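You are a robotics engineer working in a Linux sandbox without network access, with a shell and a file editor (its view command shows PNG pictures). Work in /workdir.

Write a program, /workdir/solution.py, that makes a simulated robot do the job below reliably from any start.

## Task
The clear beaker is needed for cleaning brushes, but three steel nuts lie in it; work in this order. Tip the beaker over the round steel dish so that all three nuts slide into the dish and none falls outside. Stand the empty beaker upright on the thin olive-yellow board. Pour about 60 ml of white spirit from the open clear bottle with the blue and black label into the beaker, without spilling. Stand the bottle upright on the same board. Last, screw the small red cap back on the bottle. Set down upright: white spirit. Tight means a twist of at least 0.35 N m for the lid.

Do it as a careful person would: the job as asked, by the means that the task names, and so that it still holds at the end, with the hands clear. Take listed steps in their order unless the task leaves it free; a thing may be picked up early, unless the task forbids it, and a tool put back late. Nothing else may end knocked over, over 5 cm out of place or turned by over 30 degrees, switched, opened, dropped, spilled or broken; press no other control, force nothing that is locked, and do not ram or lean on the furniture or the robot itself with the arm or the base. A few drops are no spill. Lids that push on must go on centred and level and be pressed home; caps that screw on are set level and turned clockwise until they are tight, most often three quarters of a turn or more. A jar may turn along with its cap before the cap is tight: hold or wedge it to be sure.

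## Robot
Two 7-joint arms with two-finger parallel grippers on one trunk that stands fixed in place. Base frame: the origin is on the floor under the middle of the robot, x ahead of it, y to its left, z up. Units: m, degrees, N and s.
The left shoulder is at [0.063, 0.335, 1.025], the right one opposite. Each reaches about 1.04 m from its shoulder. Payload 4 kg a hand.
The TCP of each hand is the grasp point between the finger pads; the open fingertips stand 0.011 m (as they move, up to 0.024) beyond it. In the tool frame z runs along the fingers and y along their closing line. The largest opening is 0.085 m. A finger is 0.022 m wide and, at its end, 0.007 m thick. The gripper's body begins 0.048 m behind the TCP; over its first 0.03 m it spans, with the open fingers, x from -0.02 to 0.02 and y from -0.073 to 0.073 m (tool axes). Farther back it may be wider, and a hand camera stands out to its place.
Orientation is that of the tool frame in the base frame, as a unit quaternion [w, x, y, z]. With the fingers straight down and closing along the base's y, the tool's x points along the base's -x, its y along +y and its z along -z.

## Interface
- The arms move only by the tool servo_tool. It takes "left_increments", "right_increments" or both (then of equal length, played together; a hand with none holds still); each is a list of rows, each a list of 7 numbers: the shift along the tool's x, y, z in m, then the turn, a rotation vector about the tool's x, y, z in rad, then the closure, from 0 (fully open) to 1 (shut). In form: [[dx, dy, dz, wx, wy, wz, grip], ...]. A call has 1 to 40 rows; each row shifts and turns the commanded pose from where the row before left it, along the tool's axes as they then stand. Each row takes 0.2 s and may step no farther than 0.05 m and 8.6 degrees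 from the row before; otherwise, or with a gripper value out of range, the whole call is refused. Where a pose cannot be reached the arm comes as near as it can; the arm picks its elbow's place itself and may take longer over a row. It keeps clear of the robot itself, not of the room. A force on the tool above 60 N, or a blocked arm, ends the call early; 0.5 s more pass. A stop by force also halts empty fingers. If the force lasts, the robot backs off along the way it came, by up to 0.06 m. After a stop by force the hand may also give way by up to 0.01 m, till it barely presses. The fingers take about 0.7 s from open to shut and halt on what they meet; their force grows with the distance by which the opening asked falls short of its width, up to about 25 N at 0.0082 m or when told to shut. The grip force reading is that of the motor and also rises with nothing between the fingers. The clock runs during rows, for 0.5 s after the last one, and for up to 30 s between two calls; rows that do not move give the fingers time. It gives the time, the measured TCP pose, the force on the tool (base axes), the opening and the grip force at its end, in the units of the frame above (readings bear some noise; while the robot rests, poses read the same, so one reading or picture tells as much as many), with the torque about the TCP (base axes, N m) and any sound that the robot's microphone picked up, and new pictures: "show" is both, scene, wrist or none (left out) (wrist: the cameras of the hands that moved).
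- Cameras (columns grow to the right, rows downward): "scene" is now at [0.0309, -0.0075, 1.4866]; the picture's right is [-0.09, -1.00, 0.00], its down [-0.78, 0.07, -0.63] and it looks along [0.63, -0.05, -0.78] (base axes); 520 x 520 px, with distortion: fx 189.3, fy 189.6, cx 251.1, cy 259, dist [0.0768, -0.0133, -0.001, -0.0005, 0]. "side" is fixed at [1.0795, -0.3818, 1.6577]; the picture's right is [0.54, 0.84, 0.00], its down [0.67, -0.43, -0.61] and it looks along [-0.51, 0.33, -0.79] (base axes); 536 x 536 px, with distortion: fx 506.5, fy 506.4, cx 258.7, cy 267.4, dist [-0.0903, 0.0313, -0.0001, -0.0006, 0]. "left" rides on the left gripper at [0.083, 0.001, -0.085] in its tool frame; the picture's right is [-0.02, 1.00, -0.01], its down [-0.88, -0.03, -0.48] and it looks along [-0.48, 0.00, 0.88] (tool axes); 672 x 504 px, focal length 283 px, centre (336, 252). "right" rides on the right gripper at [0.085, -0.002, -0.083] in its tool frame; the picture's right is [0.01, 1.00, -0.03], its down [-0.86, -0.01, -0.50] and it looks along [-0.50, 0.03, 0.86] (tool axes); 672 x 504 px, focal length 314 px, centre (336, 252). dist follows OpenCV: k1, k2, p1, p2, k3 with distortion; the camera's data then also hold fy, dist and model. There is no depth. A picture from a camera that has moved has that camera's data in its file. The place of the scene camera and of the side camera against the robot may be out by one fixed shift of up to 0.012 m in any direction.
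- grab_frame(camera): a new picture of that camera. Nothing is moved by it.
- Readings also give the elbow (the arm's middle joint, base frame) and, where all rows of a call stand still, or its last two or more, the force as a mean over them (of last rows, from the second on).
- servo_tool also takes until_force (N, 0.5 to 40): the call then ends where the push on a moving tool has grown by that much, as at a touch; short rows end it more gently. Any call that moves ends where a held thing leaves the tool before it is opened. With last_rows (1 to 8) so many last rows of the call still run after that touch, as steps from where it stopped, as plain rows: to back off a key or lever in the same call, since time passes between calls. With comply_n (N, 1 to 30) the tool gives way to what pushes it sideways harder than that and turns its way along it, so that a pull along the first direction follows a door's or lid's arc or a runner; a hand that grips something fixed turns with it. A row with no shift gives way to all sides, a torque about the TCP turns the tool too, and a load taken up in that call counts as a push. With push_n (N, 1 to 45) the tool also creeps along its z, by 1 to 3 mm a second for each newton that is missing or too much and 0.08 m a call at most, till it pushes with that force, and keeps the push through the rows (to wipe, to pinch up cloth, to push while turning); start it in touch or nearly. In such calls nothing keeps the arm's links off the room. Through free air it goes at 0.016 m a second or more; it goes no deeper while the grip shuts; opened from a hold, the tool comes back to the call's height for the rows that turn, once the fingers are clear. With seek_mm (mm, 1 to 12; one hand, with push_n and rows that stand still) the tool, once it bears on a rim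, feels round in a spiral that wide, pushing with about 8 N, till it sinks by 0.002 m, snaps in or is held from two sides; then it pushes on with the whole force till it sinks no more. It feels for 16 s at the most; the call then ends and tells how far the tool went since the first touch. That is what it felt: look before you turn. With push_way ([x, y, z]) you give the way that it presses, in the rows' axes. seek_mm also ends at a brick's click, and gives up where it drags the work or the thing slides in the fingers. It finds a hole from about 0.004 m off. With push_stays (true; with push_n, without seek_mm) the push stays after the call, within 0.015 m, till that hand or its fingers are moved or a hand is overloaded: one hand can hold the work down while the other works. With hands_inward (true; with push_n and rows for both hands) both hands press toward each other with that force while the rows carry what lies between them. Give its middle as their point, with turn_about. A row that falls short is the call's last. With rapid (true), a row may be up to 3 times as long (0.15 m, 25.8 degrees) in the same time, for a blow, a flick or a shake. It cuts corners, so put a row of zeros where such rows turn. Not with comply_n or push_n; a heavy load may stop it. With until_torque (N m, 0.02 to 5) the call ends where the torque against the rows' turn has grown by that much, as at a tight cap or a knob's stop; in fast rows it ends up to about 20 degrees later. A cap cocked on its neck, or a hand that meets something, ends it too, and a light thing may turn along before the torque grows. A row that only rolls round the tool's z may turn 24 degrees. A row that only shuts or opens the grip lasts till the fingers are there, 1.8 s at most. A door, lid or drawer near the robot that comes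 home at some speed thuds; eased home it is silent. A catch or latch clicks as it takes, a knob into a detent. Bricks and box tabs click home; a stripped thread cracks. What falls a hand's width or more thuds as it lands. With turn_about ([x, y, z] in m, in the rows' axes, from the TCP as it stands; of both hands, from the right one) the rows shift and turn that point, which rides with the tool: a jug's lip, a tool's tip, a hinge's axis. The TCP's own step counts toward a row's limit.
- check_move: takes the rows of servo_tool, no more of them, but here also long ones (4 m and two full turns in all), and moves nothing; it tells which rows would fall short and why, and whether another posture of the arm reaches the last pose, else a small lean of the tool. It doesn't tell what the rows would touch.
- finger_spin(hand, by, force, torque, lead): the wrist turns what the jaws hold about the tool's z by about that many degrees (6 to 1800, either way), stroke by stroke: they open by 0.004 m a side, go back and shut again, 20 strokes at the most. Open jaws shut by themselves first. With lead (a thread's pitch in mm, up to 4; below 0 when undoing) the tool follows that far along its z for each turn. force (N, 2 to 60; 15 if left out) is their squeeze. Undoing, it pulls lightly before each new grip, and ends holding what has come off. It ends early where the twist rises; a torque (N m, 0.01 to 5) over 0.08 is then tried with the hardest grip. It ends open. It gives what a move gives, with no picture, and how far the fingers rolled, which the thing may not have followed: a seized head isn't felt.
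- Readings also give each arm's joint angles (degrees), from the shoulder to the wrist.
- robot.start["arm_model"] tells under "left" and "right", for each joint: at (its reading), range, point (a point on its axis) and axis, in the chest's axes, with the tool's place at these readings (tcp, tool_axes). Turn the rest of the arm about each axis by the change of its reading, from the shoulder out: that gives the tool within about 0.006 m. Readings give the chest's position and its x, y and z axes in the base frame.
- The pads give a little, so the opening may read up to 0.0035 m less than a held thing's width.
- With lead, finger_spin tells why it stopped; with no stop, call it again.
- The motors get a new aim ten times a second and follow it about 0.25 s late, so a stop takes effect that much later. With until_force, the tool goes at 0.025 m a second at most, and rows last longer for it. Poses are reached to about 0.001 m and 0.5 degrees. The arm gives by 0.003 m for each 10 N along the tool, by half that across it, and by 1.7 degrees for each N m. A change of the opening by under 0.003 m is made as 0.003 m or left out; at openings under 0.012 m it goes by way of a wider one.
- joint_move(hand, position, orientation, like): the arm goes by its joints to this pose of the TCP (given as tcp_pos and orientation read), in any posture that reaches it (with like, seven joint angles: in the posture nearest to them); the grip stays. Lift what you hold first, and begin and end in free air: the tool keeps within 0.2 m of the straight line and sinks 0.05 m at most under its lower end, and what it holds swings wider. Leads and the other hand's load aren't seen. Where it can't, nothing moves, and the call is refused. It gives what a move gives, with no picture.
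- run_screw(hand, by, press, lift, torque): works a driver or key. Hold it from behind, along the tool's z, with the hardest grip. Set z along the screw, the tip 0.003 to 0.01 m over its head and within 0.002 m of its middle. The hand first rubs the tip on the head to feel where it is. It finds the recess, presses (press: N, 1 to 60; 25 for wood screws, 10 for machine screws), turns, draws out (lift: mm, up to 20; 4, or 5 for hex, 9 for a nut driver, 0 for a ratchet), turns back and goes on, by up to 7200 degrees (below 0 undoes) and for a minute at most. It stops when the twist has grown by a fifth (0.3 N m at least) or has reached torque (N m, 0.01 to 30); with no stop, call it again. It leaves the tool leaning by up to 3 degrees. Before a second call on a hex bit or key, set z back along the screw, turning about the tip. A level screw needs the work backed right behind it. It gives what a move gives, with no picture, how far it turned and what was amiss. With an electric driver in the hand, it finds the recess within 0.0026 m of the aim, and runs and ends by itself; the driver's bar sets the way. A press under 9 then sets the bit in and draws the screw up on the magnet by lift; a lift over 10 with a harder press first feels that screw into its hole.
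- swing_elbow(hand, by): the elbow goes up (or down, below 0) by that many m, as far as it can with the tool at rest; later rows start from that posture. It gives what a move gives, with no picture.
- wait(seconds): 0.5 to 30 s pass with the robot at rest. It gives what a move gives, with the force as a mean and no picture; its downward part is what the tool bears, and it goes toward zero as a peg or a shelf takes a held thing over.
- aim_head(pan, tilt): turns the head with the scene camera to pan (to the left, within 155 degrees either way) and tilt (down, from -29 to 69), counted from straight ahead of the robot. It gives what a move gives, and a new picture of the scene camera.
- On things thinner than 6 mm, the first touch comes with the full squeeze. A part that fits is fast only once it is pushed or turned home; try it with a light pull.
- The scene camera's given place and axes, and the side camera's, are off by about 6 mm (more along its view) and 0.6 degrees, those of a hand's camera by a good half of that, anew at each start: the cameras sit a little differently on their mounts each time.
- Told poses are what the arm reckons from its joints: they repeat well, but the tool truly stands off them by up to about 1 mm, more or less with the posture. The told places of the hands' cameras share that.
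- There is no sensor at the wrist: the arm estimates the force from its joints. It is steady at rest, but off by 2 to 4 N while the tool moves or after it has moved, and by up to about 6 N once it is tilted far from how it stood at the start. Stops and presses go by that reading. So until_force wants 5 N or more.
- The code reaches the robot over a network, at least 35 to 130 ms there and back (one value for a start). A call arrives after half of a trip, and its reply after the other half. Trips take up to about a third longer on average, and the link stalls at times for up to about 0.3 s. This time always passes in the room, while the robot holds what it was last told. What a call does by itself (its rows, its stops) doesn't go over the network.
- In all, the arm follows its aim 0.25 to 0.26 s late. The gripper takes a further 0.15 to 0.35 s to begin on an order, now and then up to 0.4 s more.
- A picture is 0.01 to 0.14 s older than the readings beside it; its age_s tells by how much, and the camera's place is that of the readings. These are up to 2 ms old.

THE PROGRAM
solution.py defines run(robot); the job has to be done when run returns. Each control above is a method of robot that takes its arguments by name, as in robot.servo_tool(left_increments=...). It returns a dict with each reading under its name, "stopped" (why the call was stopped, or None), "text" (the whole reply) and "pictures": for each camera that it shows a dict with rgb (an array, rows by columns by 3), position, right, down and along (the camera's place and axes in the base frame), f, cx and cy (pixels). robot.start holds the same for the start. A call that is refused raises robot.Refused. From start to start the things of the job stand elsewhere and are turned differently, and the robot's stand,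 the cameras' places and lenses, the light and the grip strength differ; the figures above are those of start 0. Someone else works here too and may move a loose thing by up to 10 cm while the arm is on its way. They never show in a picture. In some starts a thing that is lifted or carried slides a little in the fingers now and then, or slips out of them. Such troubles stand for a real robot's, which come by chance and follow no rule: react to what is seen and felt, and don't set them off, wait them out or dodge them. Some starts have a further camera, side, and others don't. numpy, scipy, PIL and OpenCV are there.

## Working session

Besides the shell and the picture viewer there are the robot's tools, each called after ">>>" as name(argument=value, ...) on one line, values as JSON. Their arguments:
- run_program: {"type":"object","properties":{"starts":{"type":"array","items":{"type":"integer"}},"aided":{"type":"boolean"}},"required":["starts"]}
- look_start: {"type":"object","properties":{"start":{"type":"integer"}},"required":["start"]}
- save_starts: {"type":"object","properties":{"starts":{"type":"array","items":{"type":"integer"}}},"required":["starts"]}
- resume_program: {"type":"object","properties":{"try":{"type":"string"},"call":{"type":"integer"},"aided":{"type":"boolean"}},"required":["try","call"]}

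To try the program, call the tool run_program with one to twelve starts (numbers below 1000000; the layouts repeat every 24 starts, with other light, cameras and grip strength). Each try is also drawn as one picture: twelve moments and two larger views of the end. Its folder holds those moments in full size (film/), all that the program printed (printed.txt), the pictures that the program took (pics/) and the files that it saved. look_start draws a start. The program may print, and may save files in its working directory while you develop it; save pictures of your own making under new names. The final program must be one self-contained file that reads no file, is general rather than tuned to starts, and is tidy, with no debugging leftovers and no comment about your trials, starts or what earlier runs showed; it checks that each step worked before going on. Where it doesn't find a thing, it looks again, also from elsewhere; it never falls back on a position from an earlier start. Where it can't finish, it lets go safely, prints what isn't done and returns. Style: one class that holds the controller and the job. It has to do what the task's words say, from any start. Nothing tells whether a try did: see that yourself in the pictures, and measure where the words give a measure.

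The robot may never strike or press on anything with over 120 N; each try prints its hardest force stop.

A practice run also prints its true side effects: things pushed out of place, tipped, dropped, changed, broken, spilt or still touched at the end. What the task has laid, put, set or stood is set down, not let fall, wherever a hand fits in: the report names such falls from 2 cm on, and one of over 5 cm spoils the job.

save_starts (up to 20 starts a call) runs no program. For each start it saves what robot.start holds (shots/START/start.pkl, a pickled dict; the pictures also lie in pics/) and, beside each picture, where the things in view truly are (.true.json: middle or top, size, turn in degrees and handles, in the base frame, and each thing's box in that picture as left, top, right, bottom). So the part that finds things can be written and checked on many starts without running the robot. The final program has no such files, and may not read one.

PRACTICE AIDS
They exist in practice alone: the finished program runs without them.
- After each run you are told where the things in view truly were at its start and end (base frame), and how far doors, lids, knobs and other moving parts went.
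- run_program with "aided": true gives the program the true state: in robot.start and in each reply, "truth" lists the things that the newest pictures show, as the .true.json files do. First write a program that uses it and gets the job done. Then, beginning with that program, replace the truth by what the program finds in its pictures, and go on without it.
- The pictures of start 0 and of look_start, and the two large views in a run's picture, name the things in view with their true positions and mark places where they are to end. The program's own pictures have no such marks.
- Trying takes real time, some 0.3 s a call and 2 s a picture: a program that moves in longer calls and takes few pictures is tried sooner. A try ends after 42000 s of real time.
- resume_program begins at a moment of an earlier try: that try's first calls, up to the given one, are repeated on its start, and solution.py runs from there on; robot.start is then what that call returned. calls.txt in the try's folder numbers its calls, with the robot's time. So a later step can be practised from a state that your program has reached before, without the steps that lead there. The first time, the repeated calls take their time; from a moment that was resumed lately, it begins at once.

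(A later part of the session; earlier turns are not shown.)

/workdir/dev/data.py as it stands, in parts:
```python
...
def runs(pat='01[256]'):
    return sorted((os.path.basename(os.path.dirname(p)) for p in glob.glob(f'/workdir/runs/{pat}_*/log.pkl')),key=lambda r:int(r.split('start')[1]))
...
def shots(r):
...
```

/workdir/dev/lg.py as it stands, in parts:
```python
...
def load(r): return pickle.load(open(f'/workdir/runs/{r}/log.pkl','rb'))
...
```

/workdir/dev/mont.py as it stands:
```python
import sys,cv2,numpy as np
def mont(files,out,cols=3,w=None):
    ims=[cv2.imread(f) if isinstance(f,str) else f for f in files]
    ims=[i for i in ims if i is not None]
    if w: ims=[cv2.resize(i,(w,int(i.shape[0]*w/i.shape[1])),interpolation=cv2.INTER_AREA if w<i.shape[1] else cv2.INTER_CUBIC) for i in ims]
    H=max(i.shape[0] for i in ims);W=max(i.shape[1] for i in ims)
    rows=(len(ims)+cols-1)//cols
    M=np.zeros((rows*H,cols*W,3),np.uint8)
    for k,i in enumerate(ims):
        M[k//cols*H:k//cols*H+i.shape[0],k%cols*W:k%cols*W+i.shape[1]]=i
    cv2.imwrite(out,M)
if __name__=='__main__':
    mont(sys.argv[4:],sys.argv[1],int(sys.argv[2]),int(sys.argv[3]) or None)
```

```bash
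cd /workdir && cat src/e_job.py; cat dev/wrap.py dev/dry.py
```

```text
    # ---------------------------------------------------------------- handling

    def approach(self, hand, name, styles):
        """Bring the open fingers round a standing thing, watching it on the way."""
        grasp = self.side_grasp(hand, name, self.at[name], styles)
        grip, views = shifted(grasp, -self.at[name]), []
        self.travel(hand, self.overlook(grasp))
        for way, step in (([(STAND_OFF + 0.015, 0.03), (STAND_OFF, 0)], 0.025),
                          ([(STAND_OFF - 0.012, 0), (0, 0)], 0.012)):
            views.append(self.look(hand))
            self.track(name, views)
            grasp = shifted(grip, self.at[name])
            self.move(hand, [backed(grasp, *offsets) for offsets in way], step=step)

    def withdraw(self, hand):
        """Open the fingers and take them from round a thing: up if they point down, else back."""
        grasp = self.goal[hand]
        if grasp[2, 2] < -0.6:
            self.jaws(hand, max(self.opening[hand], 0.062))
            self.move(hand, [shifted(grasp, 0.06 * UP)], step=0.015)
            self.jaws(hand, JAW_SPAN)
        else:
            self.jaws(hand, JAW_SPAN)
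            self.move(hand, [backed(grasp, STAND_OFF), self.overlook(grasp)], step=0.018)

    def close_on(self, hand, name):
        if name == "bottle":
            self.squeeze(hand, 14)
        else:
            self.pinch(hand, name)
        across = self.goal[hand][:3, 1]
        self.at[name] += across * (across @ (self.pose(hand)[:3, 3] - self.at[name]))

    def lift(self, hand, name):
        """Grip the thing between the fingers and raise it a little."""
        self.close_on(hand, name)
        origin = frame(self.at.pop(name))
        self.load[hand] = SimpleNamespace(name=name, origin=origin, slid=0.0, way_back=[],
                                          seat=np.linalg.inv(self.pose(hand)) @ origin)
        self.guide(hand, [shifted(origin, CARRY_HEIGHT * UP)], step=0.01)

    def guide(self, hand, way, step=0.02):
        """Move the load through these poses of its own, and make up for a slide in the fingers."""
        load = self.load[hand]
        self.move(hand, way @ np.linalg.inv(load.seat), step=step, swing=5)
        slide = self.check_load(hand)
        if slide:
            load.slid += slide
            self.move(hand, way[-1:] @ np.linalg.inv(load.seat), step=0.01)

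    def carry(self, hand, pose):
        """Carry the load upright to where this tool pose would hold it, looking at it often."""
        way = dense(self.route(hand, self.goal[hand], pose)) @ self.load[hand].seat
        for part in np.array_split(way, len(way) // 10 + 1):
            self.guide(hand, part)

    def take(self, hand, name, styles):
        if self.load[hand] is None:
            self.approach(hand, name, styles)
            self.lift(hand, name)

    def set_down(self, hand):
        """Lower the load from its carrying height till it stands, and let go of it."""
        self.move(hand, [shifted(self.goal[hand], (0.014 - CARRY_HEIGHT) * UP)], step=0.01)
        if not self.lower(hand, 0.034):
            raise RuntimeError("nothing bears the load")
        load, self.load[hand] = self.load[hand], None
        self.at[load.name] = (self.pose(hand) @ load.seat)[:3, 3]
        self.jaws(hand, JAW_SPAN)

    def put_back(self, hand):
        load = self.load[hand]
        self.carry(hand, shifted(load.origin, CARRY_HEIGHT * UP) @ np.linalg.inv(load.seat))
        self.set_down(hand)
        self.withdraw(hand)

    def spot(self, name):
        """Where on the board a thing is to stand; the bottle gets the end that is handier."""
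        ends = [self.board.middle + side * (self.board.length / 2 - 0.054) * self.board.axis
                for side in (-1, 1)]
        shun = self.shoulder["right"] if name == "beaker" else self.at["beaker"]
        return max(ends, key=lambda end: np.linalg.norm(end - shun))

    def on_board(self, name):
        offset = self.at[name] - self.board.middle
        along, across = abs(offset @ self.board.axis), abs(offset @ np.cross(UP, self.board.axis))
        return max(along - self.board.length / 2, across - self.board.width / 2) < -0.035

    def put_on_board(self, hand):
        name, plans = self.load[hand].name, []
        spot = self.spot(name)
        for skew in range(-60, 61, 10):
            pose = self.upright(hand, spot, self.bearing(hand, spot) + skew)
            way = [backed(pose, share * STAND_OFF) for share in (0, 0.5, 1)]
            plans.append((self.cost(hand, way) + (skew / 60) ** 2, pose))
        self.carry(hand, shifted(cheapest(plans), (CARRY_HEIGHT - BOARD_SIZE[2]) * UP))
        self.board.middle = self.spotted("board", self.board.middle, [self.look(OTHER[hand])])
        drift = (self.spot(name) - spot) * [1, 1, 0]
        if np.linalg.norm(drift) > 0.008:
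            self.carry(hand, shifted(self.goal[hand], drift))
        self.set_down(hand)
        self.move(hand, [backed(self.goal[hand], STAND_OFF, 0.002)], step=0.015)
        self.track(name, [self.look(hand)])
        self.move(hand, [backed(self.goal[hand], 0.02, 0.03)])
        if not self.on_board(name):
            raise RuntimeError(f"the {name} does not stand on the board")

    def bring_over(self, hand, name, stages, sides):
        """Carry the load to a receiver and tilt it to 60 degrees; gives the style of tipping."""
        load, target = self.load[hand], self.at[name]
        style = self.tipping(hand, name, stages, sides)
        self.carry(hand, self.tilted(hand, target, stages[0], *style))
        self.track(name, [self.look("left")])
        if not self.slid_far(hand):
            way = [self.tilted(hand, self.at[name], stage, *style)
                   for stage in stages if stage[0] <= 60] @ load.seat
            load.way_back = way[::-1]
            self.guide(hand, way)
        if self.slid_far(hand):
            raise RuntimeError(f"the {load.name} has slid too far in the fingers")
        self.spotted(name, self.at[name], [self.look("left")])
        return style

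    def slid_far(self, hand):
        return self.load[hand].slid > HEIGHT[self.load[hand].name] / 9

    def straighten(self, hand):
        """Take a tilted load back upright by the way that it came."""
        load = self.load[hand]
        cosine = (self.goal[hand] @ load.seat)[2, 2]
        way, load.way_back = [pose for pose in load.way_back if pose[2, 2] > cosine + 0.01], []
        if way:
            self.guide(hand, way)

    # ---------------------------------------------------------------- the beaker

    def empty_beaker(self):
        self.take("left", "beaker", BEAKER_GRASPS)
        style = self.bring_over("left", "dish", TIP_STAGES, (50, -50, 60, -60, 40, -40))
        way = [self.tilted("left", self.at["dish"], stage, *style) for stage in TIP_STAGES]
        self.move("left", way[3:5], swing=5)
        self.move("left", way[5:], swing=2)
        self.now = self.robot.wait(seconds=0.5)
        self.move("left", way[:1:-1], step=0.02)
        self.straighten("left")
        if not self.beaker_is_empty():
            raise RuntimeError("a nut is still in the beaker")

    def stand_beaker(self):
        self.take("left", "beaker", BEAKER_GRASPS)
        self.put_on_board("left")

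    # ---------------------------------------------------------------- the white spirit

    def watch_beaker(self):
        """Put the left camera where it sees the beaker's wall and the bottle's mouth."""
        foot, plans = self.at["beaker"], []
        for skew in range(-40, 21, 10):
            pose = backed(frame(foot, aim(self.bearing("left", foot) + skew, 5)), 0.10, 0.075)
            plans.append((self.cost("left", [pose]) + ((skew + 10) / 40) ** 2, pose))
        self.travel("left", cheapest(plans))
        self.track("beaker", [self.look("left")])

    def meter(self, tilt, pose_at):
        """Tilt on till the dose, with what is still on its way, has run; then tilt back."""
        readings, onset = [], None
        while tilt < POUR_STAGES[-1, 0] and (onset is None or len(readings) < onset + 12):
            readings.append((self.now["clock"], *self.gauge(self.look("left"))))
            seconds, gain, _ = np.subtract(readings[-1], readings[-3:][0])
            _, poured, haze = np.subtract(readings[-1], readings[0])
            if onset is None and (haze > 0.04 or poured > 4):
                onset = len(readings)
            time_left = (DOSE - readings[-1][1]) / max(gain / (seconds + 1e-6), 0.5)
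            if time_left < AFTERFLOW_TIME + 0.7:
                time.sleep(max(time_left - AFTERFLOW_TIME, 0))
                break
            if time_left < 3.5:
                self.now = self.robot.wait(seconds=0.5)
                continue
            tilts = tilt + np.array([0.75, 1.5] if onset is None and time_left > 40 else [0.7])
            tilt = tilts[-1]
            if not self.servo("right", [pose_at(each) for each in tilts]):
                break
        self.servo("right", [pose_at(tilt - back) for back in (4, 9, 13, 15)])
        return tilt

    def pour(self):
        self.watch_beaker()
        self.take("right", "bottle", BOTTLE_GRASPS)
        style = self.bring_over("right", "beaker", POUR_STAGES, (70, 80, 60, 50))
        target, tilt = self.at["beaker"].copy(), 65

        def pose_at(angle):
            stage = [np.interp(angle, POUR_STAGES[:, 0], column) for column in POUR_STAGES.T]
            return self.tilted("right", target, stage, *style)

        for _ in range(3):
            self.move("right", [pose_at(tilt)], swing=2)
            target -= self.find_neck([self.look("left")], shifted(
                pose_at(tilt), self.at["beaker"] - target) @ self.load["right"].seat)
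            self.move("right", [pose_at(tilt)], step=0.005)
            tilt = self.meter(tilt, pose_at) - 5
            self.now = self.robot.wait(seconds=0.5)
            amount = self.gauge(self.look("left"))[0]
            if not 0 < amount < DOSE - 8:
                break
        self.straighten("right")
        print(f"The beaker holds about {amount:.0f} ml.")

    def stand_bottle(self):
        self.travel("left", self.lookout("left", 1))
        self.take("right", "bottle", BOTTLE_GRASPS)
        self.put_on_board("right")

    # ---------------------------------------------------------------- the cap

    def cap_plan(self):
        """The best grasp on the cap, and the yaws at which a stroke begins and ends."""
        cap, neck, plans = self.at["cap"], self.at["bottle"] + CAP_SEAT * UP, []
        for rank, (pitch, stroke) in enumerate(CAP_GRASPS):
            sine, cosine = np.sin(np.radians(pitch)), np.cos(np.radians(pitch))
            tool = frame([-0.012 * cosine, 0, 0.004 + 0.023 * sine + 0.011 * cosine], aim(0, pitch))
            picks, strokes = [], []
            for skew in range(-90, 91, 15):
                grasp = frame(cap, turn(UP, self.bearing("right", cap) + skew)) @ tool
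                way = [grasp, shifted(grasp, 0.05 * UP), shifted(grasp, 0.11 * UP)]
                picks.append((self.cost("right", way, ignore=["cap"], floor=0) + (skew / 90) ** 2,
                              grasp))
                yaws = self.bearing("right", neck) + skew + np.linspace(stroke, -stroke, 5) / 2
                way = [frame(neck, turn(UP, yaw)) @ tool for yaw in yaws]
                strokes.append((self.cost("right", way, ignore=["bottle"]) + (skew / 90) ** 2,
                                yaws[[0, -1]]))
            pick, swing = (min(each, key=lambda plan: plan[0]) for each in (picks, strokes))
            plans.append((pick[0] + swing[0] + 0.3 * rank, (pick[1], swing[1])))
        return cheapest(plans)

    def take_cap(self):
        grasp, self.stroke = self.cap_plan()
        grip, views = shifted(grasp, -self.at["cap"]), []
        self.travel("right", shifted(grasp, 0.11 * UP))
        self.opening["right"] = 0.062
        for heights, step in (([0.03], 0.02), ([0.02, 0], 0.008)):
            views.append(self.look("right"))
            self.track("cap", views)
            self.move("right", [shifted(grip, self.at["cap"] + each * UP) for each in heights], step)
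        self.track("cap", views + [self.look("right")])
        self.lift("right", "cap")

    def seat_cap(self):
        """Set the cap level on the neck, whose place is taken from two views beside it."""
        def over(clearance):
            foot = self.at["bottle"] + (CAP_SEAT + clearance) * UP
            return self.upright("right", foot, self.stroke[0])

        def seated():
            return abs(self.pose("right")[2, 3] - over(0)[2, 3]) < 0.008

        self.travel("right", over(0.055))
        for _ in range(4):
            self.check_load("right")
            behind, views = backed(over(0.055), 0.01 + 0.05 * over(0)[2, 0]), []
            for side in (0.03, -0.03):
                self.move("right", [shifted(behind, side * behind[:3, 1])])
                views.append(self.look("right"))
            self.at["bottle"] += self.find_neck(views, frame(self.at["bottle"]))
            self.move("right", [over(0.045), over(0.024)], step=0.012)
            if self.lower("right", 0.034, force=7):
                if not seated():
                    down = self.goal["right"][:3, :3].T @ -UP
                    self.servo("right", [self.goal["right"]] * 2, push_n=7, seek_mm=4,
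                               push_way=down.tolist())
                    self.goal["right"] = self.pose("right")
                if seated():
                    cap = (self.goal["right"] @ self.load["right"].seat)[:3, 3]
                    self.at["bottle"][:2], self.load["right"] = cap[:2], None
                    self.cap_grip = shifted(self.goal["right"], -self.at["bottle"])
                    return
            self.move("right", [over(0.055)], step=0.01)
        self.put_back("right")
        raise RuntimeError("the cap does not go on the neck")

    def twist(self, angle, **options):
        """Turn the right hand about the neck, following the thread."""
        angles = np.linspace(0, angle, int(abs(angle) / 6) + 2)[1:]
        poses = [shifted(turned(self.goal["right"], self.at["bottle"], UP, each),
                         each / 360 * 0.003 * UP) for each in angles]
        self.servo("right", poses, **options)

    def screw_cap(self):
        """Turn the cap stroke by stroke till the hand on the bottle feels that it is tight."""
        begin, end = self.stroke
        parts = int(np.ceil((begin - end) / 45))
        for _ in range(int(900 / (begin - end))):
            idle = self.now["left_wrist_torque"][2]
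            for _ in range(parts):
                self.twist((end - begin) / parts, until_torque=1.2)
                if idle - self.now["left_wrist_torque"][2] > 0.42:
                    return
            self.jaws("right", 0.048)
            self.twist((begin - pointing(self.goal["right"]) + 90) % 360 - 90)
            self.pinch("right", "cap")
        raise RuntimeError("the cap does not get tight")

    def cap_bottle(self):
        if self.load["right"] is None:
            self.travel("right", self.lookout("right"))
        self.approach("left", "bottle", STEADYING_GRASPS)
        self.close_on("left", "bottle")
        if self.cap_grip is None:
            if self.load["right"] is None:
                self.take_cap()
            self.seat_cap()
        else:
            self.travel("right", shifted(self.cap_grip, self.at["bottle"] + 0.06 * UP))
            self.move("right", [shifted(self.cap_grip, self.at["bottle"])], step=0.012)
            self.pinch("right", "cap")
        self.screw_cap()
        self.withdraw("right")
        self.withdraw("left")

    # ---------------------------------------------------------------- the whole job

    def step_back(self):
        """Take the hands clear and see that both things still stand on the board."""
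        self.travel("right", self.lookout("right", 0, self.board.middle))
        self.travel("left", self.lookout("left", 0, self.board.middle))
        views = [self.look(hand) for hand in HANDS]
        for name in ("beaker", "bottle"):
            self.at[name], scores = self.locate(views, name, frame(self.at[name]), (0.016, 0.016))
            if scores.max() < 0.2 or not self.on_board(name):
                raise RuntimeError(f"the {name} is no longer seen on the board")

    def recover(self):
        """After a mishap: right the loads, free the hands and find what has gone astray."""
        for hand in reversed(HANDS):
            load = self.load[hand]
            if load is not None and self.holds(hand):
                self.straighten(hand)
                continue
            if load is not None:
                place = np.append((self.pose(hand) @ load.seat)[:2, 3], self.bench)
                self.at[load.name], self.missing, self.load[hand] = place, (load.name, place), None
            if self.opening[hand] < JAW_SPAN or self.back and self.crowding(hand, self.goal[hand][None]):
                self.withdraw(hand)
        if self.missing:
            name, place = self.missing
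            self.find(name, self.look_around(place), place)
            self.missing = None
        for hand in HANDS:
            if self.load[hand] is not None and self.slid_far(hand):
                self.put_back(hand)

    def holds(self, hand):
        width, felt = self.jaws(hand, self.opening[hand])
        return felt > 5 and width > 1.5 * RADIUS[self.load[hand].name]

    def attempt(self, what, action, *arguments):
        """Carry out an action; tells whether it worked."""
        try:
            action(*arguments)
        except (LookupError, RuntimeError, self.robot.Refused) as trouble:
            print(f"Could not {what}: {trouble}")
            return False
        return True

    def run(self):
        steps = [("find the things", self.survey),
                 ("tip the nuts into the dish", self.empty_beaker),
                 ("stand the beaker on the board", self.stand_beaker),
                 ("pour 60 ml of white spirit", self.pour),
                 ("stand the bottle on the board", self.stand_bottle),
                 ("screw the cap on", self.cap_bottle),
                 ("check the result", self.step_back)]
        mishaps = 0
        while steps and mishaps < 5:
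            if self.attempt(*steps[0]):
                steps, mishaps = steps[1:], 0
                continue
            mishaps += 1
            if not any(self.attempt("recover", self.recover) for _ in range(3)):
                break
        for hand in HANDS:
            if self.load[hand] is not None:
                self.attempt("put the load back", self.put_back, hand)
        print("Not done: " + "; ".join(what for what, _ in steps) if steps else "The job is done.")


def run(robot):
    Job(robot).run()


# ======== practice wrapper
import pickle, time, traceback, inspect
np.set_printoptions(precision=4, suppress=True, linewidth=170)
NAMES = {'beaker': 'lab beaker', 'dish': 'steel parts dish', 'bottle': 'white spirit bottle', 'cap': 'lid', 'board': 'painted hardboard offcut'}
class Spy:
    def __init__(s, r):
        s.job = None; s.r = r; s.start = r.start; s.Refused = r.Refused; s.log = []; s.T = {}; s.n = 0; s.clock = 0; s.fresh = {}
        s.note('start', {}, r.start)
    def note(s, name, kw, rep):
        tag = '/'.join(f.function for f in inspect.stack(0)[2:12][::-1] if f.function not in ('run', 'call', '<module>', '<listcomp>', 'main', '_run_module_as_main', '_run_code'))
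        d = {k: v for k, v in rep.items() if k not in ('pictures', 'text')}
        d['cams'] = {c: {k: v for k, v in p.items() if k != 'rgb'} for c, p in (rep.get('pictures') or {}).items()}
        s.log.append(dict(n=s.n, call=name, kw=kw, tag=tag, rep=d))
        s.clock = rep.get('clock', s.clock)
        if rep.get('pictures'):
            for t in rep.get('truth') or []:
                s.T[t['name']] = t; s.fresh[t['name']] = s.n
            s.nuts = [t['centre'] for t in rep.get('truth') or [] if 'nut' in t['name']]
        if rep.get('heard'): print('  HEARD', s.n, tag, rep['heard'])
        if rep.get('stopped') and 'as much as was asked' not in rep['stopped'] and 'squeeze' not in tag: print('  STOP', s.n, tag[-40:], s.clock, rep['stopped'][11:100])
        for k in rep:
            if 'out of reach' in k: print('  REACH', s.n, tag, k[:60], str(rep[k])[:60])
    def __getattr__(s, name):
        def call(**kw):
            if s.job: s.log[-1]['state'] = pickle.dumps({k: v for k, v in vars(s.job).items() if k not in ('robot', 'now', 'first_views')})
            s.n += 1
            try: rep = getattr(s.r, name)(**kw)
            except s.Refused as e:
                print('  REFUSED', s.n, name, str(e)[:150]); raise
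            s.note(name, kw, rep); return rep
        return call
def tfoot(t): return np.array([*t['centre'][:2], t['foot_top_z'][0]])
class Watch(Job):
    DRY = False
    def truth(s, name):
        return s.robot.T[NAMES[name]] if s.robot.fresh.get(NAMES[name]) == s.robot.n else None
    def track(s, name, views):
        Job.track(s, name, views); t = s.truth(name)
        if t and (np.linalg.norm(s.at[name] - tfoot(t)) > .007 or t['tilt'] > 2): print('  OFF', name, s.robot.n, ((s.at[name] - tfoot(t)) * 1e3).round(), t['tilt'])
    def check_load(s, hand):
        d = Job.check_load(s, hand); L = s.load[hand]; t = s.truth(L.name); e = np.zeros(3)
        if t: e = np.array(t['centre']) - carried(s.pose(hand) @ L.seat, HEIGHT[L.name] / 2 * UP[None])[0]
        if d > .004 or np.linalg.norm(e) > .007: print('  SLID', L.name, s.robot.n, round(d * 1e3), 'err', (e * 1e3).round())
        return d
    def find_neck(s, views, pose):
        d = Job.find_neck(s, views, pose); print(' neck', s.robot.n, (d * 1e3).round(1)); return d
    def gauge(s, view):
        g = Job.gauge(s, view); P = s.pose('right') @ s.load['right'].seat
        s.robot.log[-1]['gauge'] = (s.now['clock'], np.degrees(np.arccos(P[2, 2])), *g); return g
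    def meter(s, tilt, pose_at):
        return tilt + 5 if s.DRY else Job.meter(s, tilt, pose_at)
    def servo(s, hand, poses, **o):
        if 'seek_mm' in o: print(' seek', s.robot.n)
        return Job.servo(s, hand, poses, **o)
KIND = Watch
def main(job): job.run()
def run(robot):
    spy = Spy(robot); t0 = time.time()
    try:
        job = spy.job = KIND(spy); main(job)

    except Exception: traceback.print_exc(limit=-3)
    finally:
        pickle.dump(spy.log, open('log.pkl', 'wb')); print('calls', spy.n, 'clock', spy.clock, 'real', round(time.time() - t0))
Watch.DRY = True
```

>>> run_program(starts=[11,14,21,23,13,3], aided=true)

```text
start 11: the program ran to its end; ended at 340 s after 197 calls; force stops 0; side effects: none; picture: runs/017_start11/film.png
truly, at the start (base frame, m): lab beaker middle [0.714, 0.087, 0.81], turned 21.0 degrees; steel parts dish middle [0.772, 0.34, 0.784], turned -151.0 degrees; painted hardboard offcut middle [0.726, -0.127, 0.764], turned 64.0 degrees; white spirit bottle middle [0.785, -0.368, 0.884], turned -21.0 degrees
truly, at the end (base frame, m): lab beaker middle [0.788, -0.158, 0.814], turned 11.0 degrees; steel parts dish middle [0.772, 0.34, 0.784], turned -151.0 degrees; painted hardboard offcut middle [0.727, -0.127, 0.764], turned 65.0 degrees; white spirit bottle middle [0.684, -0.095, 0.888], turned -1.0 degrees; lid middle [0.595, -0.345, 0.774], turned -108.0 degrees; extractor plug middle [0.939, -0.358, 0.878], turned -97.0 degrees; extractor switch middle [0.916, 0.058, 1.052], turned to -0.0 degrees (shut 0.0, open 50.0); drill plug middle [0.966, -0.14, 0.878], turned -97.0 degrees; extractor fan middle [0.992, -0.013, 0.963], turned to 0.0 degrees (shut 0.0, open 360.0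); extractor cord middle [0.988, -0.294, 0.775]; filter door middle [0.946, 0.173, 0.964], turned to 0.0 degrees (shut 0.0, open 110.0); dust drawer middle [0.983, 0.161, 0.835], slid to 0.0 (shut 0.0, open 0.09)
truly, parts that move: extractor switch turns from 0 (shut) to 50 (open) degrees: -0 at the start, -0 to -0 on the way, -0 at the end; filter door turns from 0 (shut) to 110 (open) degrees: 0 at the start, 0 to 0 on the way, 0 at the end; dust drawer slides from 0 (shut) to 90 (open) mm: 0 at the start, 0 to 0 on the way, 0 at the end; extractor fan turns from 0 (shut) to 360 (open) degrees: 0 at the start, 0 to 0 on the way, 0 at the end; table crank turns from 0 (shut) to 8000 (open) degrees: -0 at the start, -0 to -0 on the way, -0 at the end
  STOP 59 pt/pour/take/lift/guide/move/servo/servo 130.0 row 1 (right hand): the held thing left the tool; the commanded pose is now the measured 
Could not pour 60 ml of white spirit: stopped in row 1 (right hand): the held thing left the tool; the commanded pose is now the measured one
  OFF beaker 71 [ 6. -3. -2.] 0
 neck 76 [ -7.7 -21.8   1.4]
The beaker holds about 0 ml.
  SLID cap 114 7 err [ 0. -1. -1.]
Could not screw the cap on: the bottle's neck is not in sight
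Could not screw the cap on: the bottle's neck is not in sight
Could not screw the cap on: the bottle's neck is not in sight
Could not screw the cap on: the bottle's neck is not in sight
Could not screw the cap on: the bottle's neck is not in sight
Not done: screw the cap on; check the result
calls 197 clock 339.9 real 705

start 14: the program ran to its end; ended at 268 s after 142 calls; force stops 0; side effects: none; picture: runs/017_start14/film.png
truly, at the start (base frame, m): lab beaker middle [0.626, 0.095, 0.815], turned -134.0 degrees; steel parts dish middle [0.602, 0.371, 0.789], turned 137.0 degrees; painted hardboard offcut middle [0.603, -0.105, 0.77], turned -120.0 degrees; white spirit bottle middle [0.764, -0.285, 0.889], turned 64.0 degrees
truly, at the end (base frame, m): lab beaker middle [0.666, -0.14, 0.819], turned -129.0 degrees; steel parts dish middle [0.602, 0.371, 0.789], turned 137.0 degrees; steel nut middle [0.568, 0.402, 0.786], turned -179.0 degrees; steel nut middle [0.555, 0.364, 0.786], turned 64.0 degrees; steel nut middle [0.631, 0.413, 0.786], turned 83.0 degrees; painted hardboard offcut middle [0.603, -0.105, 0.77], turned -120.0 degrees; white spirit bottle middle [0.543, -0.066, 0.893], turned 41.0 degrees; lid middle [0.543, -0.066, 1.007], turned 56.0 degrees; filter door middle [0.864, 0.287, 0.969], turned to 0.0 degrees (shut 0.0, open 110.0); extractor switch middle [0.846, 0.169, 1.057], turned to -0.0 degrees (shut 0.0, open 50.0)
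truly, parts that move: filter door turns from 0 (shut) to 110 (open) degrees: 0 at the start, 0 to 0 on the way, 0 at the end; dust drawer slides from 0 (shut) to 90 (open) mm: 0 at the start, 0 to 0 on the way, 0 at the end; table crank turns from 0 (shut) to 8000 (open) degrees: -0 at the start, -0 to -0 on the way, -0 at the end; extractor fan turns from 0 (shut) to 360 (open) degrees: 0 at the start, 0 to 0 on the way, 0 at the end; extractor switch turns from 0 (shut) to 50 (open) degrees: -0 at the start, -0 to -0 on the way, -0 at the end
 neck 71 [ 4.1 -3.9 -1.8]
  SLID bottle 76 5 err [ 0. -0.  0.]
The beaker holds about 0 ml.
  OFF cap 105 [-3. -1. -7.] 0
 neck 120 [ 0.1 -2.8 -0.8]
 seek 122
  STOP 123 attempt/cap_bottle/seat_cap/servo/servo 222.2 row 2 (right hand): it sank and bears again, or is held from two sides; the commanded pos
The job is done.
calls 142 clock 267.4 real 555

start 21: the program ran to its end; ended at 300 s after 161 calls; force stops 0; side effects: none; picture: runs/017_start21/film.png
truly, at the start (base frame, m): lab beaker middle [0.65, 0.097, 0.799], turned -20.0 degrees; steel parts dish middle [0.783, 0.334, 0.772], turned 15.0 degrees; painted hardboard offcut middle [0.828, -0.133, 0.753], turned 7.0 degrees; white spirit bottle middle [0.821, -0.359, 0.873], turned -148.0 degrees
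truly, at the end (base frame, m): lab beaker middle [0.816, -0.063, 0.803], turned -12.0 degrees; steel parts dish middle [0.783, 0.334, 0.772], turned 15.0 degrees; steel nut middle [0.741, 0.363, 0.77], turned 94.0 degrees; steel nut middle [0.764, 0.338, 0.774], turned 171.0 degrees; steel nut middle [0.766, 0.376, 0.77], turned 68.0 degrees; painted hardboard offcut middle [0.828, -0.133, 0.753], turned 7.0 degrees; white spirit bottle middle [0.838, -0.201, 0.877], turned -151.0 degrees; lid middle [0.838, -0.201, 0.991], turned -21.0 degrees
truly, parts that move: extractor switch turns from 0 (shut) to 50 (open) degrees: -0 at the start, -0 to -0 on the way, -0 at the end; filter door turns from 0 (shut) to 110 (open) degrees: 0 at the start, 0 to 0 on the way, 0 at the end; dust drawer slides from 0 (shut) to 90 (open) mm: 0 at the start, 0 to 0 on the way, 0 at the end; extractor fan turns from 0 (shut) to 360 (open) degrees: 0 at the start, 0 to 0 on the way, 0 at the end
Could not tip the nuts into the dish: the dish is not where it was
 neck 93 [ 14.7 -14.8  -1.3]
The beaker holds about 0 ml.
 neck 133 [ 0.7  0.4 -0.9]
The job is done.
calls 161 clock 299.4 real 631

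start 23: the program ran to its end; ended at 269 s after 140 calls; force stops 0; side effects: none; picture: runs/017_start23/film.png
truly, at the start (base frame, m): lab beaker middle [0.676, 0.093, 0.814], turned -164.0 degrees; steel parts dish middle [0.678, 0.349, 0.788], turned 149.0 degrees; painted hardboard offcut middle [0.621, -0.09, 0.769], turned 126.0 degrees; white spirit bottle middle [0.818, -0.298, 0.888], turned 168.0 degrees; lid middle [0.611, -0.256, 0.778], turned -74.0 degrees
truly, at the end (base frame, m): lab beaker middle [0.675, -0.052, 0.818], turned -171.0 degrees; steel parts dish middle [0.678, 0.349, 0.788], turned 149.0 degrees; steel nut middle [0.657, 0.372, 0.785], turned 128.0 degrees; steel nut middle [0.654, 0.352, 0.785], turned -37.0 degrees; steel nut middle [0.651, 0.389, 0.789], turned -169.0 degrees; painted hardboard offcut middle [0.621, -0.09, 0.768], turned 126.0 degrees; white spirit bottle middle [0.575, -0.131, 0.892], turned 152.0 degrees; lid middle [0.575, -0.131, 1.006], turned 123.0 degrees; filter door middle [0.829, 0.333, 0.968], turned to 0.0 degrees (shut 0.0, open 110.0); extractor switch middle [0.826, 0.213, 1.056], turned to -0.0 degrees (shut 0.0, open 50.0); dust drawer middle [0.868, 0.329, 0.839], slid to 0.0 (shut 0.0, open 0.09)
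truly, parts that move: filter door turns from 0 (shut) to 110 (open) degrees: 0 at the start, 0 to 0 on the way, 0 at the end; extractor switch turns from 0 (shut) to 50 (open) degrees: -0 at the start, -0 to -0 on the way, -0 at the end; dust drawer slides from 0 (shut) to 90 (open) mm: 0 at the start, 0 to 0 on the way, 0 at the end; table crank turns from 0 (shut) to 8000 (open) degrees: -0 at the start, -0 to -0 on the way, -0 at the end; extractor fan turns from 0 (shut) to 360 (open) degrees: 0 at the start, 0 to 0 on the way, 0 at the end
 neck 75 [  1.1 -13.7   0. ]
The beaker holds about 0 ml.
 neck 118 [-0.2 -2.2 -0.9]
 seek 120
  STOP 121 attempt/cap_bottle/seat_cap/servo/servo 220.1 row 2 (right hand): it sank and bears again, or is held from two sides; the commanded pos
The job is done.
calls 140 clock 268.8 real 541

start 13: the program ran to its end; ended at 260 s after 135 calls; force stops 0; side effects: none; picture: runs/017_start13/film.png
truly, at the start (base frame, m): lab beaker middle [0.608, 0.073, 0.809], turned 47.0 degrees; steel parts dish middle [0.749, 0.279, 0.783], turned 113.0 degrees; steel nut middle [0.624, 0.079, 0.77], turned 47.0 degrees; painted hardboard offcut middle [0.626, -0.202, 0.764], turned -77.0 degrees; white spirit bottle middle [0.694, -0.373, 0.883], turned 73.0 degrees; lid middle [0.578, -0.354, 0.773], turned -135.0 degrees; extractor switch middle [0.881, 0.077, 1.051], turned to -0.0 degrees (shut 0.0, open 50.0)
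truly, at the end (base frame, m): lab beaker middle [0.69, -0.19, 0.813], turned 53.0 degrees; steel parts dish middle [0.749, 0.279, 0.783], turned 113.0 degrees; steel nut middle [0.705, 0.269, 0.78], turned -9.0 degrees; steel nut middle [0.727, 0.321, 0.78], turned 152.0 degrees; steel nut middle [0.716, 0.305, 0.78], turned -40.0 degrees; painted hardboard offcut middle [0.626, -0.202, 0.764], turned -77.0 degrees; white spirit bottle middle [0.565, -0.217, 0.887], turned 83.0 degrees; lid middle [0.565, -0.217, 1.001], turned 51.0 degrees
truly, parts that move: extractor switch turns from 0 (shut) to 50 (open) degrees: -0 at the start, -0 to -0 on the way, -0 at the end; filter door turns from 0 (shut) to 110 (open) degrees: 0 at the start, 0 to 0 on the way, 0 at the end; dust drawer slides from 0 (shut) to 90 (open) mm: 0 at the start, 0 to 0 on the way, 0 at the end; extractor fan turns from 0 (shut) to 360 (open) degrees: 0 at the start, 0 to 0 on the way, 0 at the end; table crank turns from 0 (shut) to 8000 (open) degrees: -0 at the start, -0 to -0 on the way, -0 at the end
 neck 69 [ 10.2 -12.9   1. ]
The beaker holds about 0 ml.
  OFF cap 99 [-3. -4. -6.] 0
 neck 114 [ 0.3 -3.6 -3.2]
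The job is done.
calls 135 clock 259.4 real 533

start 3: the program ran to its end; ended at 285 s after 151 calls; force stops 0; side effects: none; picture: runs/017_start3/film.png
truly, at the start (base frame, m): lab beaker middle [0.703, 0.078, 0.806], turned 112.0 degrees; steel parts dish middle [0.707, 0.486, 0.779], turned -45.0 degrees; painted hardboard offcut middle [0.768, -0.144, 0.76], turned 164.0 degrees; white spirit bottle middle [0.764, -0.357, 0.88], turned -130.0 degrees; lid middle [0.623, -0.322, 0.769], turned -123.0 degrees
truly, at the end (base frame, m): lab beaker middle [0.785, -0.08, 0.81], turned 105.0 degrees; steel parts dish middle [0.706, 0.486, 0.779], turned -45.0 degrees; steel nut middle [0.748, 0.459, 0.781], turned 133.0 degrees; painted hardboard offcut middle [0.768, -0.144, 0.76], turned 164.0 degrees; white spirit bottle middle [0.751, -0.207, 0.884], turned -124.0 degrees; lid middle [0.751, -0.207, 0.998], turned -21.0 degrees; filter door middle [0.876, 0.275, 0.96], turned to 0.0 degrees (shut 0.0, open 110.0); extractor switch middle [0.867, 0.156, 1.047], turned to -0.0 degrees (shut 0.0, open 50.0)
truly, parts that move: filter door turns from 0 (shut) to 110 (open) degrees: 0 at the start, 0 to 0 on the way, 0 at the end; extractor switch turns from 0 (shut) to 50 (open) degrees: -0 at the start, -0 to -0 on the way, -0 at the end; extractor fan turns from 0 (shut) to 360 (open) degrees: 0 at the start, 0 to 0 on the way, 0 at the end; dust drawer slides from 0 (shut) to 90 (open) mm: 0 at the start, 0 to 0 on the way, 0 at the end; table crank turns from 0 (shut) to 8000 (open) degrees: -0 at the start, -0 to -0 on the way, -0 at the end; table vice screw turns from -634 (shut) to 2336 (open) degrees: 0 at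 the start, 0 to 0 on the way, 0 at the end; drill table slides from 0 (shut) to 200 (open) mm: -0 at the start, -0 to -0 on the way, -0 at the end
 neck 87 [ 10.  -11.6  -2.3]
The beaker holds about 0 ml.
 neck 127 [-0.2 -0.2  0.1]
The job is done.
calls 151 clock 285.3 real 794
```

```bash
cd /workdir && cat dev/lg.py dev/data.py dev/cur.py; ls runs/017_start11 runs/017_start11/pics | head -30
```

```text
import pickle,sys,glob,numpy as np
np.set_printoptions(precision=4,suppress=True,linewidth=200)
def load(r): return pickle.load(open(f'/workdir/runs/{r}/log.pkl','rb'))
if __name__=='__main__':
    L=load(sys.argv[1]);a,b=int(sys.argv[2]),int(sys.argv[3]);h=sys.argv[4];nm=sys.argv[5:] 
    o='left' if h=='right' else 'right'
    for e in L[a:b]:
        r=e['rep'];s='%d %s %s'%(e['n'],e['call'][:5],'/'.join(e['tag'].split('/')[-3:]))
        if 'clock' in r: s+=' t%.1f %s F%s T%s w%s %s oT%s %s'%(r['clock'],r[h+'_tcp_pos'],r[h+'_ft_force'],r[h+'_wrist_torque'][2],r[h+'_grip_width'],r[h+'_grip_force'],r[o+'_wrist_torque'][2],'STOP' if r['stopped'] else '')
        for t in r.get('truth') or []:
            if any(n in t['name'] for n in nm) and r['cams']: s+=' %s %s %s'%(t['centre'],t['yaw'],t['tilt'])
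        print(s)
import sys,glob,os,pickle,cv2,numpy as np
from types import SimpleNamespace as NS
from lg import load
NAMES={'beaker':'lab beaker','dish':'steel parts dish','bottle':'white spirit bottle','cap':'lid','board':'painted hardboard offcut'}
def runs(pat='01[256]'):
    return sorted((os.path.basename(os.path.dirname(p)) for p in glob.glob(f'/workdir/runs/{pat}_*/log.pkl')),key=lambda r:int(r.split('start')[1]))
class Shot(NS):
    @property
    def pic(s): return dict(s.cam,rgb=cv2.imread(s.file)[...,::-1].copy())
def shots(r):
    L=load(r);out=[];F={c:sorted(glob.glob(f'/workdir/runs/{r}/pics/*_{c}.png'),key=lambda f:int(os.path.basename(f).split('_')[0])) for c in('left','right','scene','side')};now=None
    for e in L:
        if 'clock' in e['rep']: now=e['rep']
        for c,cam in e['rep']['cams'].items():
            if not F[c]: continue
            T={k:t for t in e['rep'].get('truth') or [] for k,v in NAMES.items() if t['name']==v}
            out.append(Shot(run=r,n=e['n'],tag=e['tag'].replace('_run_module_as_main/','').replace('_run_code/',''),hand=c,cam=cam,file=F[c].pop(0),T=T,now=now,state=e.get('state')))
    return out
def foot(t): return np.array([*t['centre'][:2],t['foot_top_z'][0]])
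if __name__=='__main__':
    from mont import mont
    S=[s for s in shots(sys.argv[1]) if s.hand in('left','right')]
    S=[s for s in S if s.n in eval(sys.argv[2])]
    A=[]
    for s in S:
        im=cv2.imread(s.file);cv2.putText(im,'%d %s %s'%(s.n,s.hand[0],s.tag[-40:]),(5,20),0,.7,(0,255,0),2);A.append(im)
    mont(A,'/tmp/a.png',int(sys.argv[3]),int(sys.argv[4]))
import glob
exec(compile(''.join(open(f).read() for f in sorted(glob.glob('/workdir/src/*.py'))),'/workdir/solution.py','exec'))
from data import *
import time
def newjob(r):
    d=load(r)[0]['rep'];d['pictures']={h:dict(d['cams'][h],rgb=np.zeros((2,2,3))) for h in HANDS};return Job(NS(start=d))
def hands(S): return [s for s in S if s.hand in HANDS]
def pmap(f,xs):
    import multiprocessing as mp
    cv2.setNumThreads(1)
    with mp.get_context('fork').Pool(2) as p: return p.map(f,xs,1)
def vw(j,s):
    j.now=s.now;return j.view(s.hand,s.pic)
def caljob(r):
    j=newjob(r);vars(j).update(pickle.load(open('/tmp/cal.pkl','rb'))[r]);return j
def survey(j,S): return [vw(j,s) for s in S if s.n==0 or s.tag.startswith('survey')]
def truebench(S): return [foot(s.T['board'])[2] for s in S if 'board' in s.T][0]
def draw(j,v,items,txt=''):
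    im=np.uint8(np.clip(v.rgb/j.white[v.hand]*140,0,255))[...,::-1].copy()
    for n,P,col in items:
        for *_,c in j.outline[n]:
            for p in j.project(v,carried(P,c))[::2]:
                if abs(p).max()<2000: cv2.circle(im,np.int32(p*16),22,col,-1,cv2.LINE_AA,4)
    cv2.putText(im,txt,(5,495),0,.7,(0,255,255),2);return im
def pick(r,tag,hand,k=0):
    r=[x for x in runs() if x.endswith('start%d'%r)][-1] if isinstance(r,int) else r
    S=hands(shots(r));s=[s for s in S if tag in s.tag and s.hand[0]==hand][k];j=caljob(r);return j,s,vw(j,s)
from mont import mont
runs/017_start11:
calls.txt
film
film.png
log.pkl
pics
printed.txt
solution.py

runs/017_start11/pics:
000_left.json
000_left.png
000_right.json
000_right.png
000_scene.json
000_scene.png
000_side.json
000_side.png
006_right.json
006_right.png
009_right.json
009_right.png
011_right.json
011_right.png
014_left.json
014_left.png
016_left.json
016_left.png
019_left.json
019_left.png
```

View /workdir/runs/017_start11/film.png

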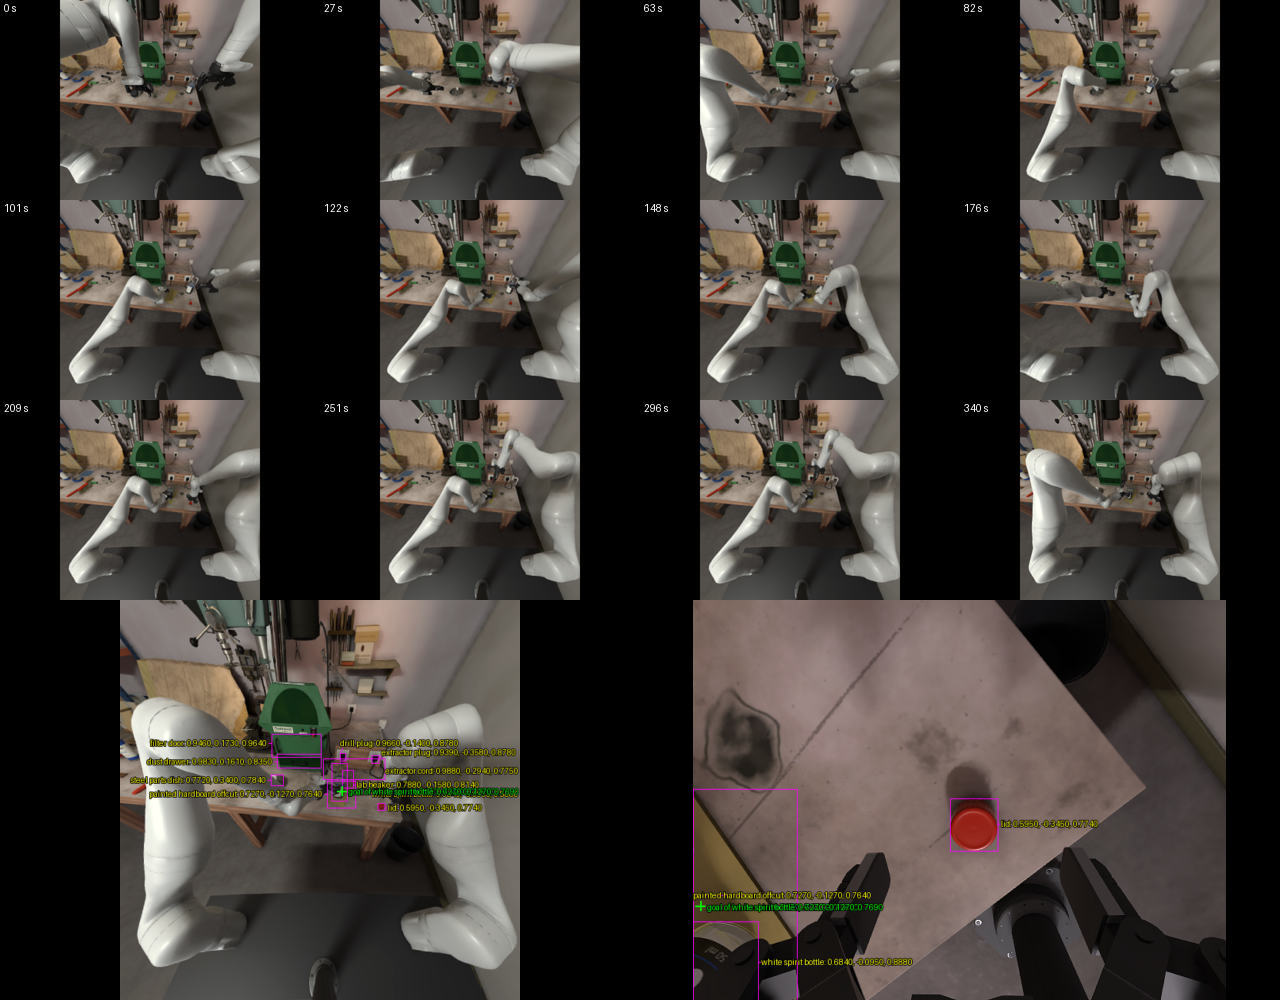

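```bash
cd /workdir/dev && python3 -c "
from data import *
for r in ['017_start11']:
    print([(s.n,s.hand[0],s.tag.split('/')[-3:-1]) for s in shots(r) if 55<s.n<135])
" && python3 data.py 017_start11 "[71,76,114,119,121,123]" 3 1500
```

```text
[(56, 'r', ['take', 'approach']), (65, 'l', ['pour', 'watch_beaker']), (68, 'r', ['check_load', 'check_load']), (70, 'r', ['check_load', 'check_load']), (71, 'l', ['pour', 'bring_over']), (73, 'r', ['check_load', 'check_load']), (74, 'l', ['pour', 'bring_over']), (76, 'l', ['attempt', 'pour']), (79, 'l', ['attempt', 'pour']), (81, 'r', ['check_load', 'check_load']), (85, 'r', ['check_load', 'check_load']), (87, 'r', ['check_load', 'check_load']), (88, 'l', ['stand_bottle', 'put_on_board']), (93, 'r', ['stand_bottle', 'put_on_board']), (97, 'l', ['cap_bottle', 'approach']), (99, 'l', ['cap_bottle', 'approach']), (104, 'r', ['cap_bottle', 'take_cap']), (106, 'r', ['cap_bottle', 'take_cap']), (108, 'r', ['cap_bottle', 'take_cap']), (111, 'r', ['check_load', 'check_load']), (114, 'r', ['check_load', 'check_load']), (116, 'r', ['cap_bottle', 'seat_cap']), (118, 'r', ['cap_bottle', 'seat_cap']), (123, 'l', ['cap_bottle', 'approach']), (125, 'l', ['cap_bottle', 'approach']), (130, 'r', ['check_load', 'check_load']), (132, 'r', ['cap_bottle', 'seat_cap']), (134, 'r', ['cap_bottle', 'seat_cap'])]
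```

```bash
cd /workdir/dev && python3 data.py 017_start11 "[68,71,76,114,116,118]" 3 1500; python3 lg.py 017_start11 55 70 right bottle | cut -c1-250
```

```text
55 servo move/servo/servo t124.5 [0.7136, -0.364, 0.8636] F[3.5, -0.9, -1.1] T0.37 w0.0852 0.1 oT-0.08 
56 grab_ take/approach/look [0.785, -0.368, 0.884] -21.0 0
57 servo move/servo/servo t127.0 [0.7844, -0.3674, 0.8625] F[2.7, 1.2, -1.1] T-0.06 w0.0852 0.1 oT-0.09 
58 servo jaws/servo/servo t129.4 [0.7833, -0.368, 0.8632] F[2.5, 0.0, -1.6] T-0.01 w0.0665 18.9 oT-0.09 
59 servo move/servo/servo t130.0 [0.7842, -0.368, 0.8634] F[3.9, 0.6, -2.4] T-0.01 w0.0712 6.0 oT-0.09 STOP
60 servo jaws/servo/servo t131.3 [0.7839, -0.368, 0.8636] F[2.7, 0.8, -2.2] T-0.02 w0.07 5.7 oT-0.1 
61 servo jaws/servo/servo t132.5 [0.7839, -0.368, 0.8636] F[2.8, 0.7, -1.9] T0.01 w0.07 6.0 oT-0.09 
62 servo move/servo/servo t135.8 [0.784, -0.368, 0.8636] F[3.1, 0.8, -1.5] T-0.01 w0.07 5.5 oT0.08 
63 joint watch_beaker/travel/swing_to t137.7 [0.784, -0.368, 0.8636] F[2.8, 1.0, -1.5] T-0.07 w0.07 5.4 oT-0.06 
64 servo move/servo/servo t139.3 [0.7839, -0.368, 0.8636] F[2.9, 1.0, -1.7] T-0.1 w0.07 5.6 oT0.21 
65 grab_ pour/watch_beaker/look [0.786, -0.368, 0.884] -20.0 0
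66 check bring_over/tipping/reachable
67 servo move/servo/servo t141.6 [0.7458, -0.3108, 0.877] F[3.1, -1.3, -6.7] T0.2 w0.0695 4.9 oT0.19 
68 grab_ check_load/check_load/look [0.748, -0.311, 0.898] -31.0 0
69 servo move/servo/servo t143.9 [0.7007, -0.2417, 0.8941] F[5.3, -0.3, -4.8] T0.04 w0.0695 4.6 oT0.19 
```

View /tmp/a.png

```text
read_image /tmp/a.png failed: ret.returncode=1, ret.stderr=b'convert: the picture is 4500x2250 pixels; each side may be at most 4096\n'
```

```bash
cd /workdir/dev && python3 data.py 017_start11 "[68,71,76,114,116,118]" 3 500; python3 -c "
from data import *
for r in runs('01[567]'):
    L=load(r);s=''
    for i,e in enumerate(L):
        if 'squeeze' in e['tag'] and 'right_increments' in e['kw']:
            k=i
            s+=' [%.1f>%.1f %.0fN %s]'%((1-e['kw']['right_increments'][-1][6])*85,e['rep']['right_grip_width']*1e3,e['rep']['right_grip_force'],'S' if e['rep']['stopped'] else '')
    n=[e for e in L[k+1:k+12] if 'clock' in e['rep']][:3]
    print(r,s,' | ',' '.join('%.1f %.0fN%s'%(e['rep']['right_grip_width']*1e3,e['rep']['right_grip_force'],'S' if e['rep']['stopped'] else '') for e in n))
"
```

```text
015_start1  [68.5>69.6 1N S] [63.5>65.3 12N ]  |  65.3 12N 65.3 12N 65.7 12N
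015_start2  [68.5>70.0 7N ] [65.1>67.5 13N ]  |  67.5 13N 67.5 13N 67.5 14N
017_start3  [68.5>70.0 6N ] [64.2>68.0 11N ] [61.1>66.4 16N ]  |  66.4 15N 66.4 16N 66.4 16N
015_start3  [68.5>72.0 0N ] [63.5>67.5 12N ]  |  67.2 12N 67.2 12N 67.5 13N
015_start4   |  
015_start5   |  
015_start6  [68.5>71.0 6N ] [64.5>68.4 14N ]  |  68.4 14N 68.4 14N 68.8 15N
015_start7  [68.5>69.6 7N ] [65.1>68.0 14N ]  |  68.0 13N 68.0 13N 68.0 14N
015_start8  [68.5>70.8 6N ] [64.2>67.5 13N ]  |  67.5 13N 67.5 13N 67.5 14N
015_start10  [68.5>70.0 6N ] [64.8>68.0 13N ]  |  67.7 12N 67.7 12N 68.0 13N
015_start11  [68.5>68.0 0N ] [63.5>67.2 13N ]  |  66.8 14N 66.8 14N 66.8 14N
017_start11  [68.5>66.5 19N ]  |  71.2 6NS 70.0 6N 70.0 6N
015_start12  [68.5>71.3 5N ] [64.1>68.4 12N ]  |  68.0 11N 68.0 12N 68.4 12N
015_start13  [68.5>70.4 6N ] [64.6>68.0 13N ]  |  67.5 12N 67.5 12N 68.0 12N
017_start13  [68.5>72.4 1N S] [63.5>67.1 15N ]  |  67.1 14N 67.1 15N 67.5 15N
016_start14   |  85.3 0N 85.3 0N 85.3 0N
017_start14  [68.5>71.2 7N ] [65.1>69.2 14N ]  |  68.8 13N 68.8 14N 69.2 14N
016_start15  [68.5>70.7 6N ] [64.4>68.0 13N ]  |  68.0 13N 68.0 13N 68.0 14N
016_start16  [68.5>69.9 6N ] [64.6>67.3 13N ]  |  67.3 13N 67.3 12N 67.3 14N
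016_start17  [68.5>71.0 6N ] [64.8>68.8 13N ]  |  68.8 13N 68.8 13N 68.8 13N
016_start18  [68.5>69.3 5N ] [64.2>66.5 13N ]  |  66.5 13N 66.5 12N 66.5 14N
016_start19  [68.5>71.1 7N ] [65.1>68.9 13N ]  |  68.9 12N 68.9 13N 68.9 14N
016_start20  [68.5>70.9 7N ] [65.1>68.8 14N ]  |  68.8 14N 68.8 14N 69.2 14N
017_start21  [68.5>70.8 7N ] [64.9>68.9 12N ]  |  68.9 12N 68.9 11N 68.9 12N
016_start21  [68.5>70.8 7N ] [64.9>68.9 13N ]  |  71.2 16N 68.5 13N 68.5 13N
016_start22  [68.5>76.0 2N S] [63.5>66.5 15N ]  |  66.5 15N 66.5 15N 66.5 14N
017_start23  [68.5>71.6 4N S] [63.7>66.9 11N ] [60.6>65.5 15N ]  |  65.5 15N 65.5 16N 65.5 15N
016_start23  [68.5>65.9 16N ] [68.5>69.9 4N ] [63.5>66.9 12N ]  |  66.9 12N 66.9 11N 66.9 12N
016_start28  [68.5>71.2 0N S] [63.5>66.0 14N ]  |  66.0 14N 66.0 14N 66.5 15N
016_start29  [68.5>69.9 8N ] [65.3>68.1 14N ]  |  68.1 14N 68.4 12N 68.4 13N
```

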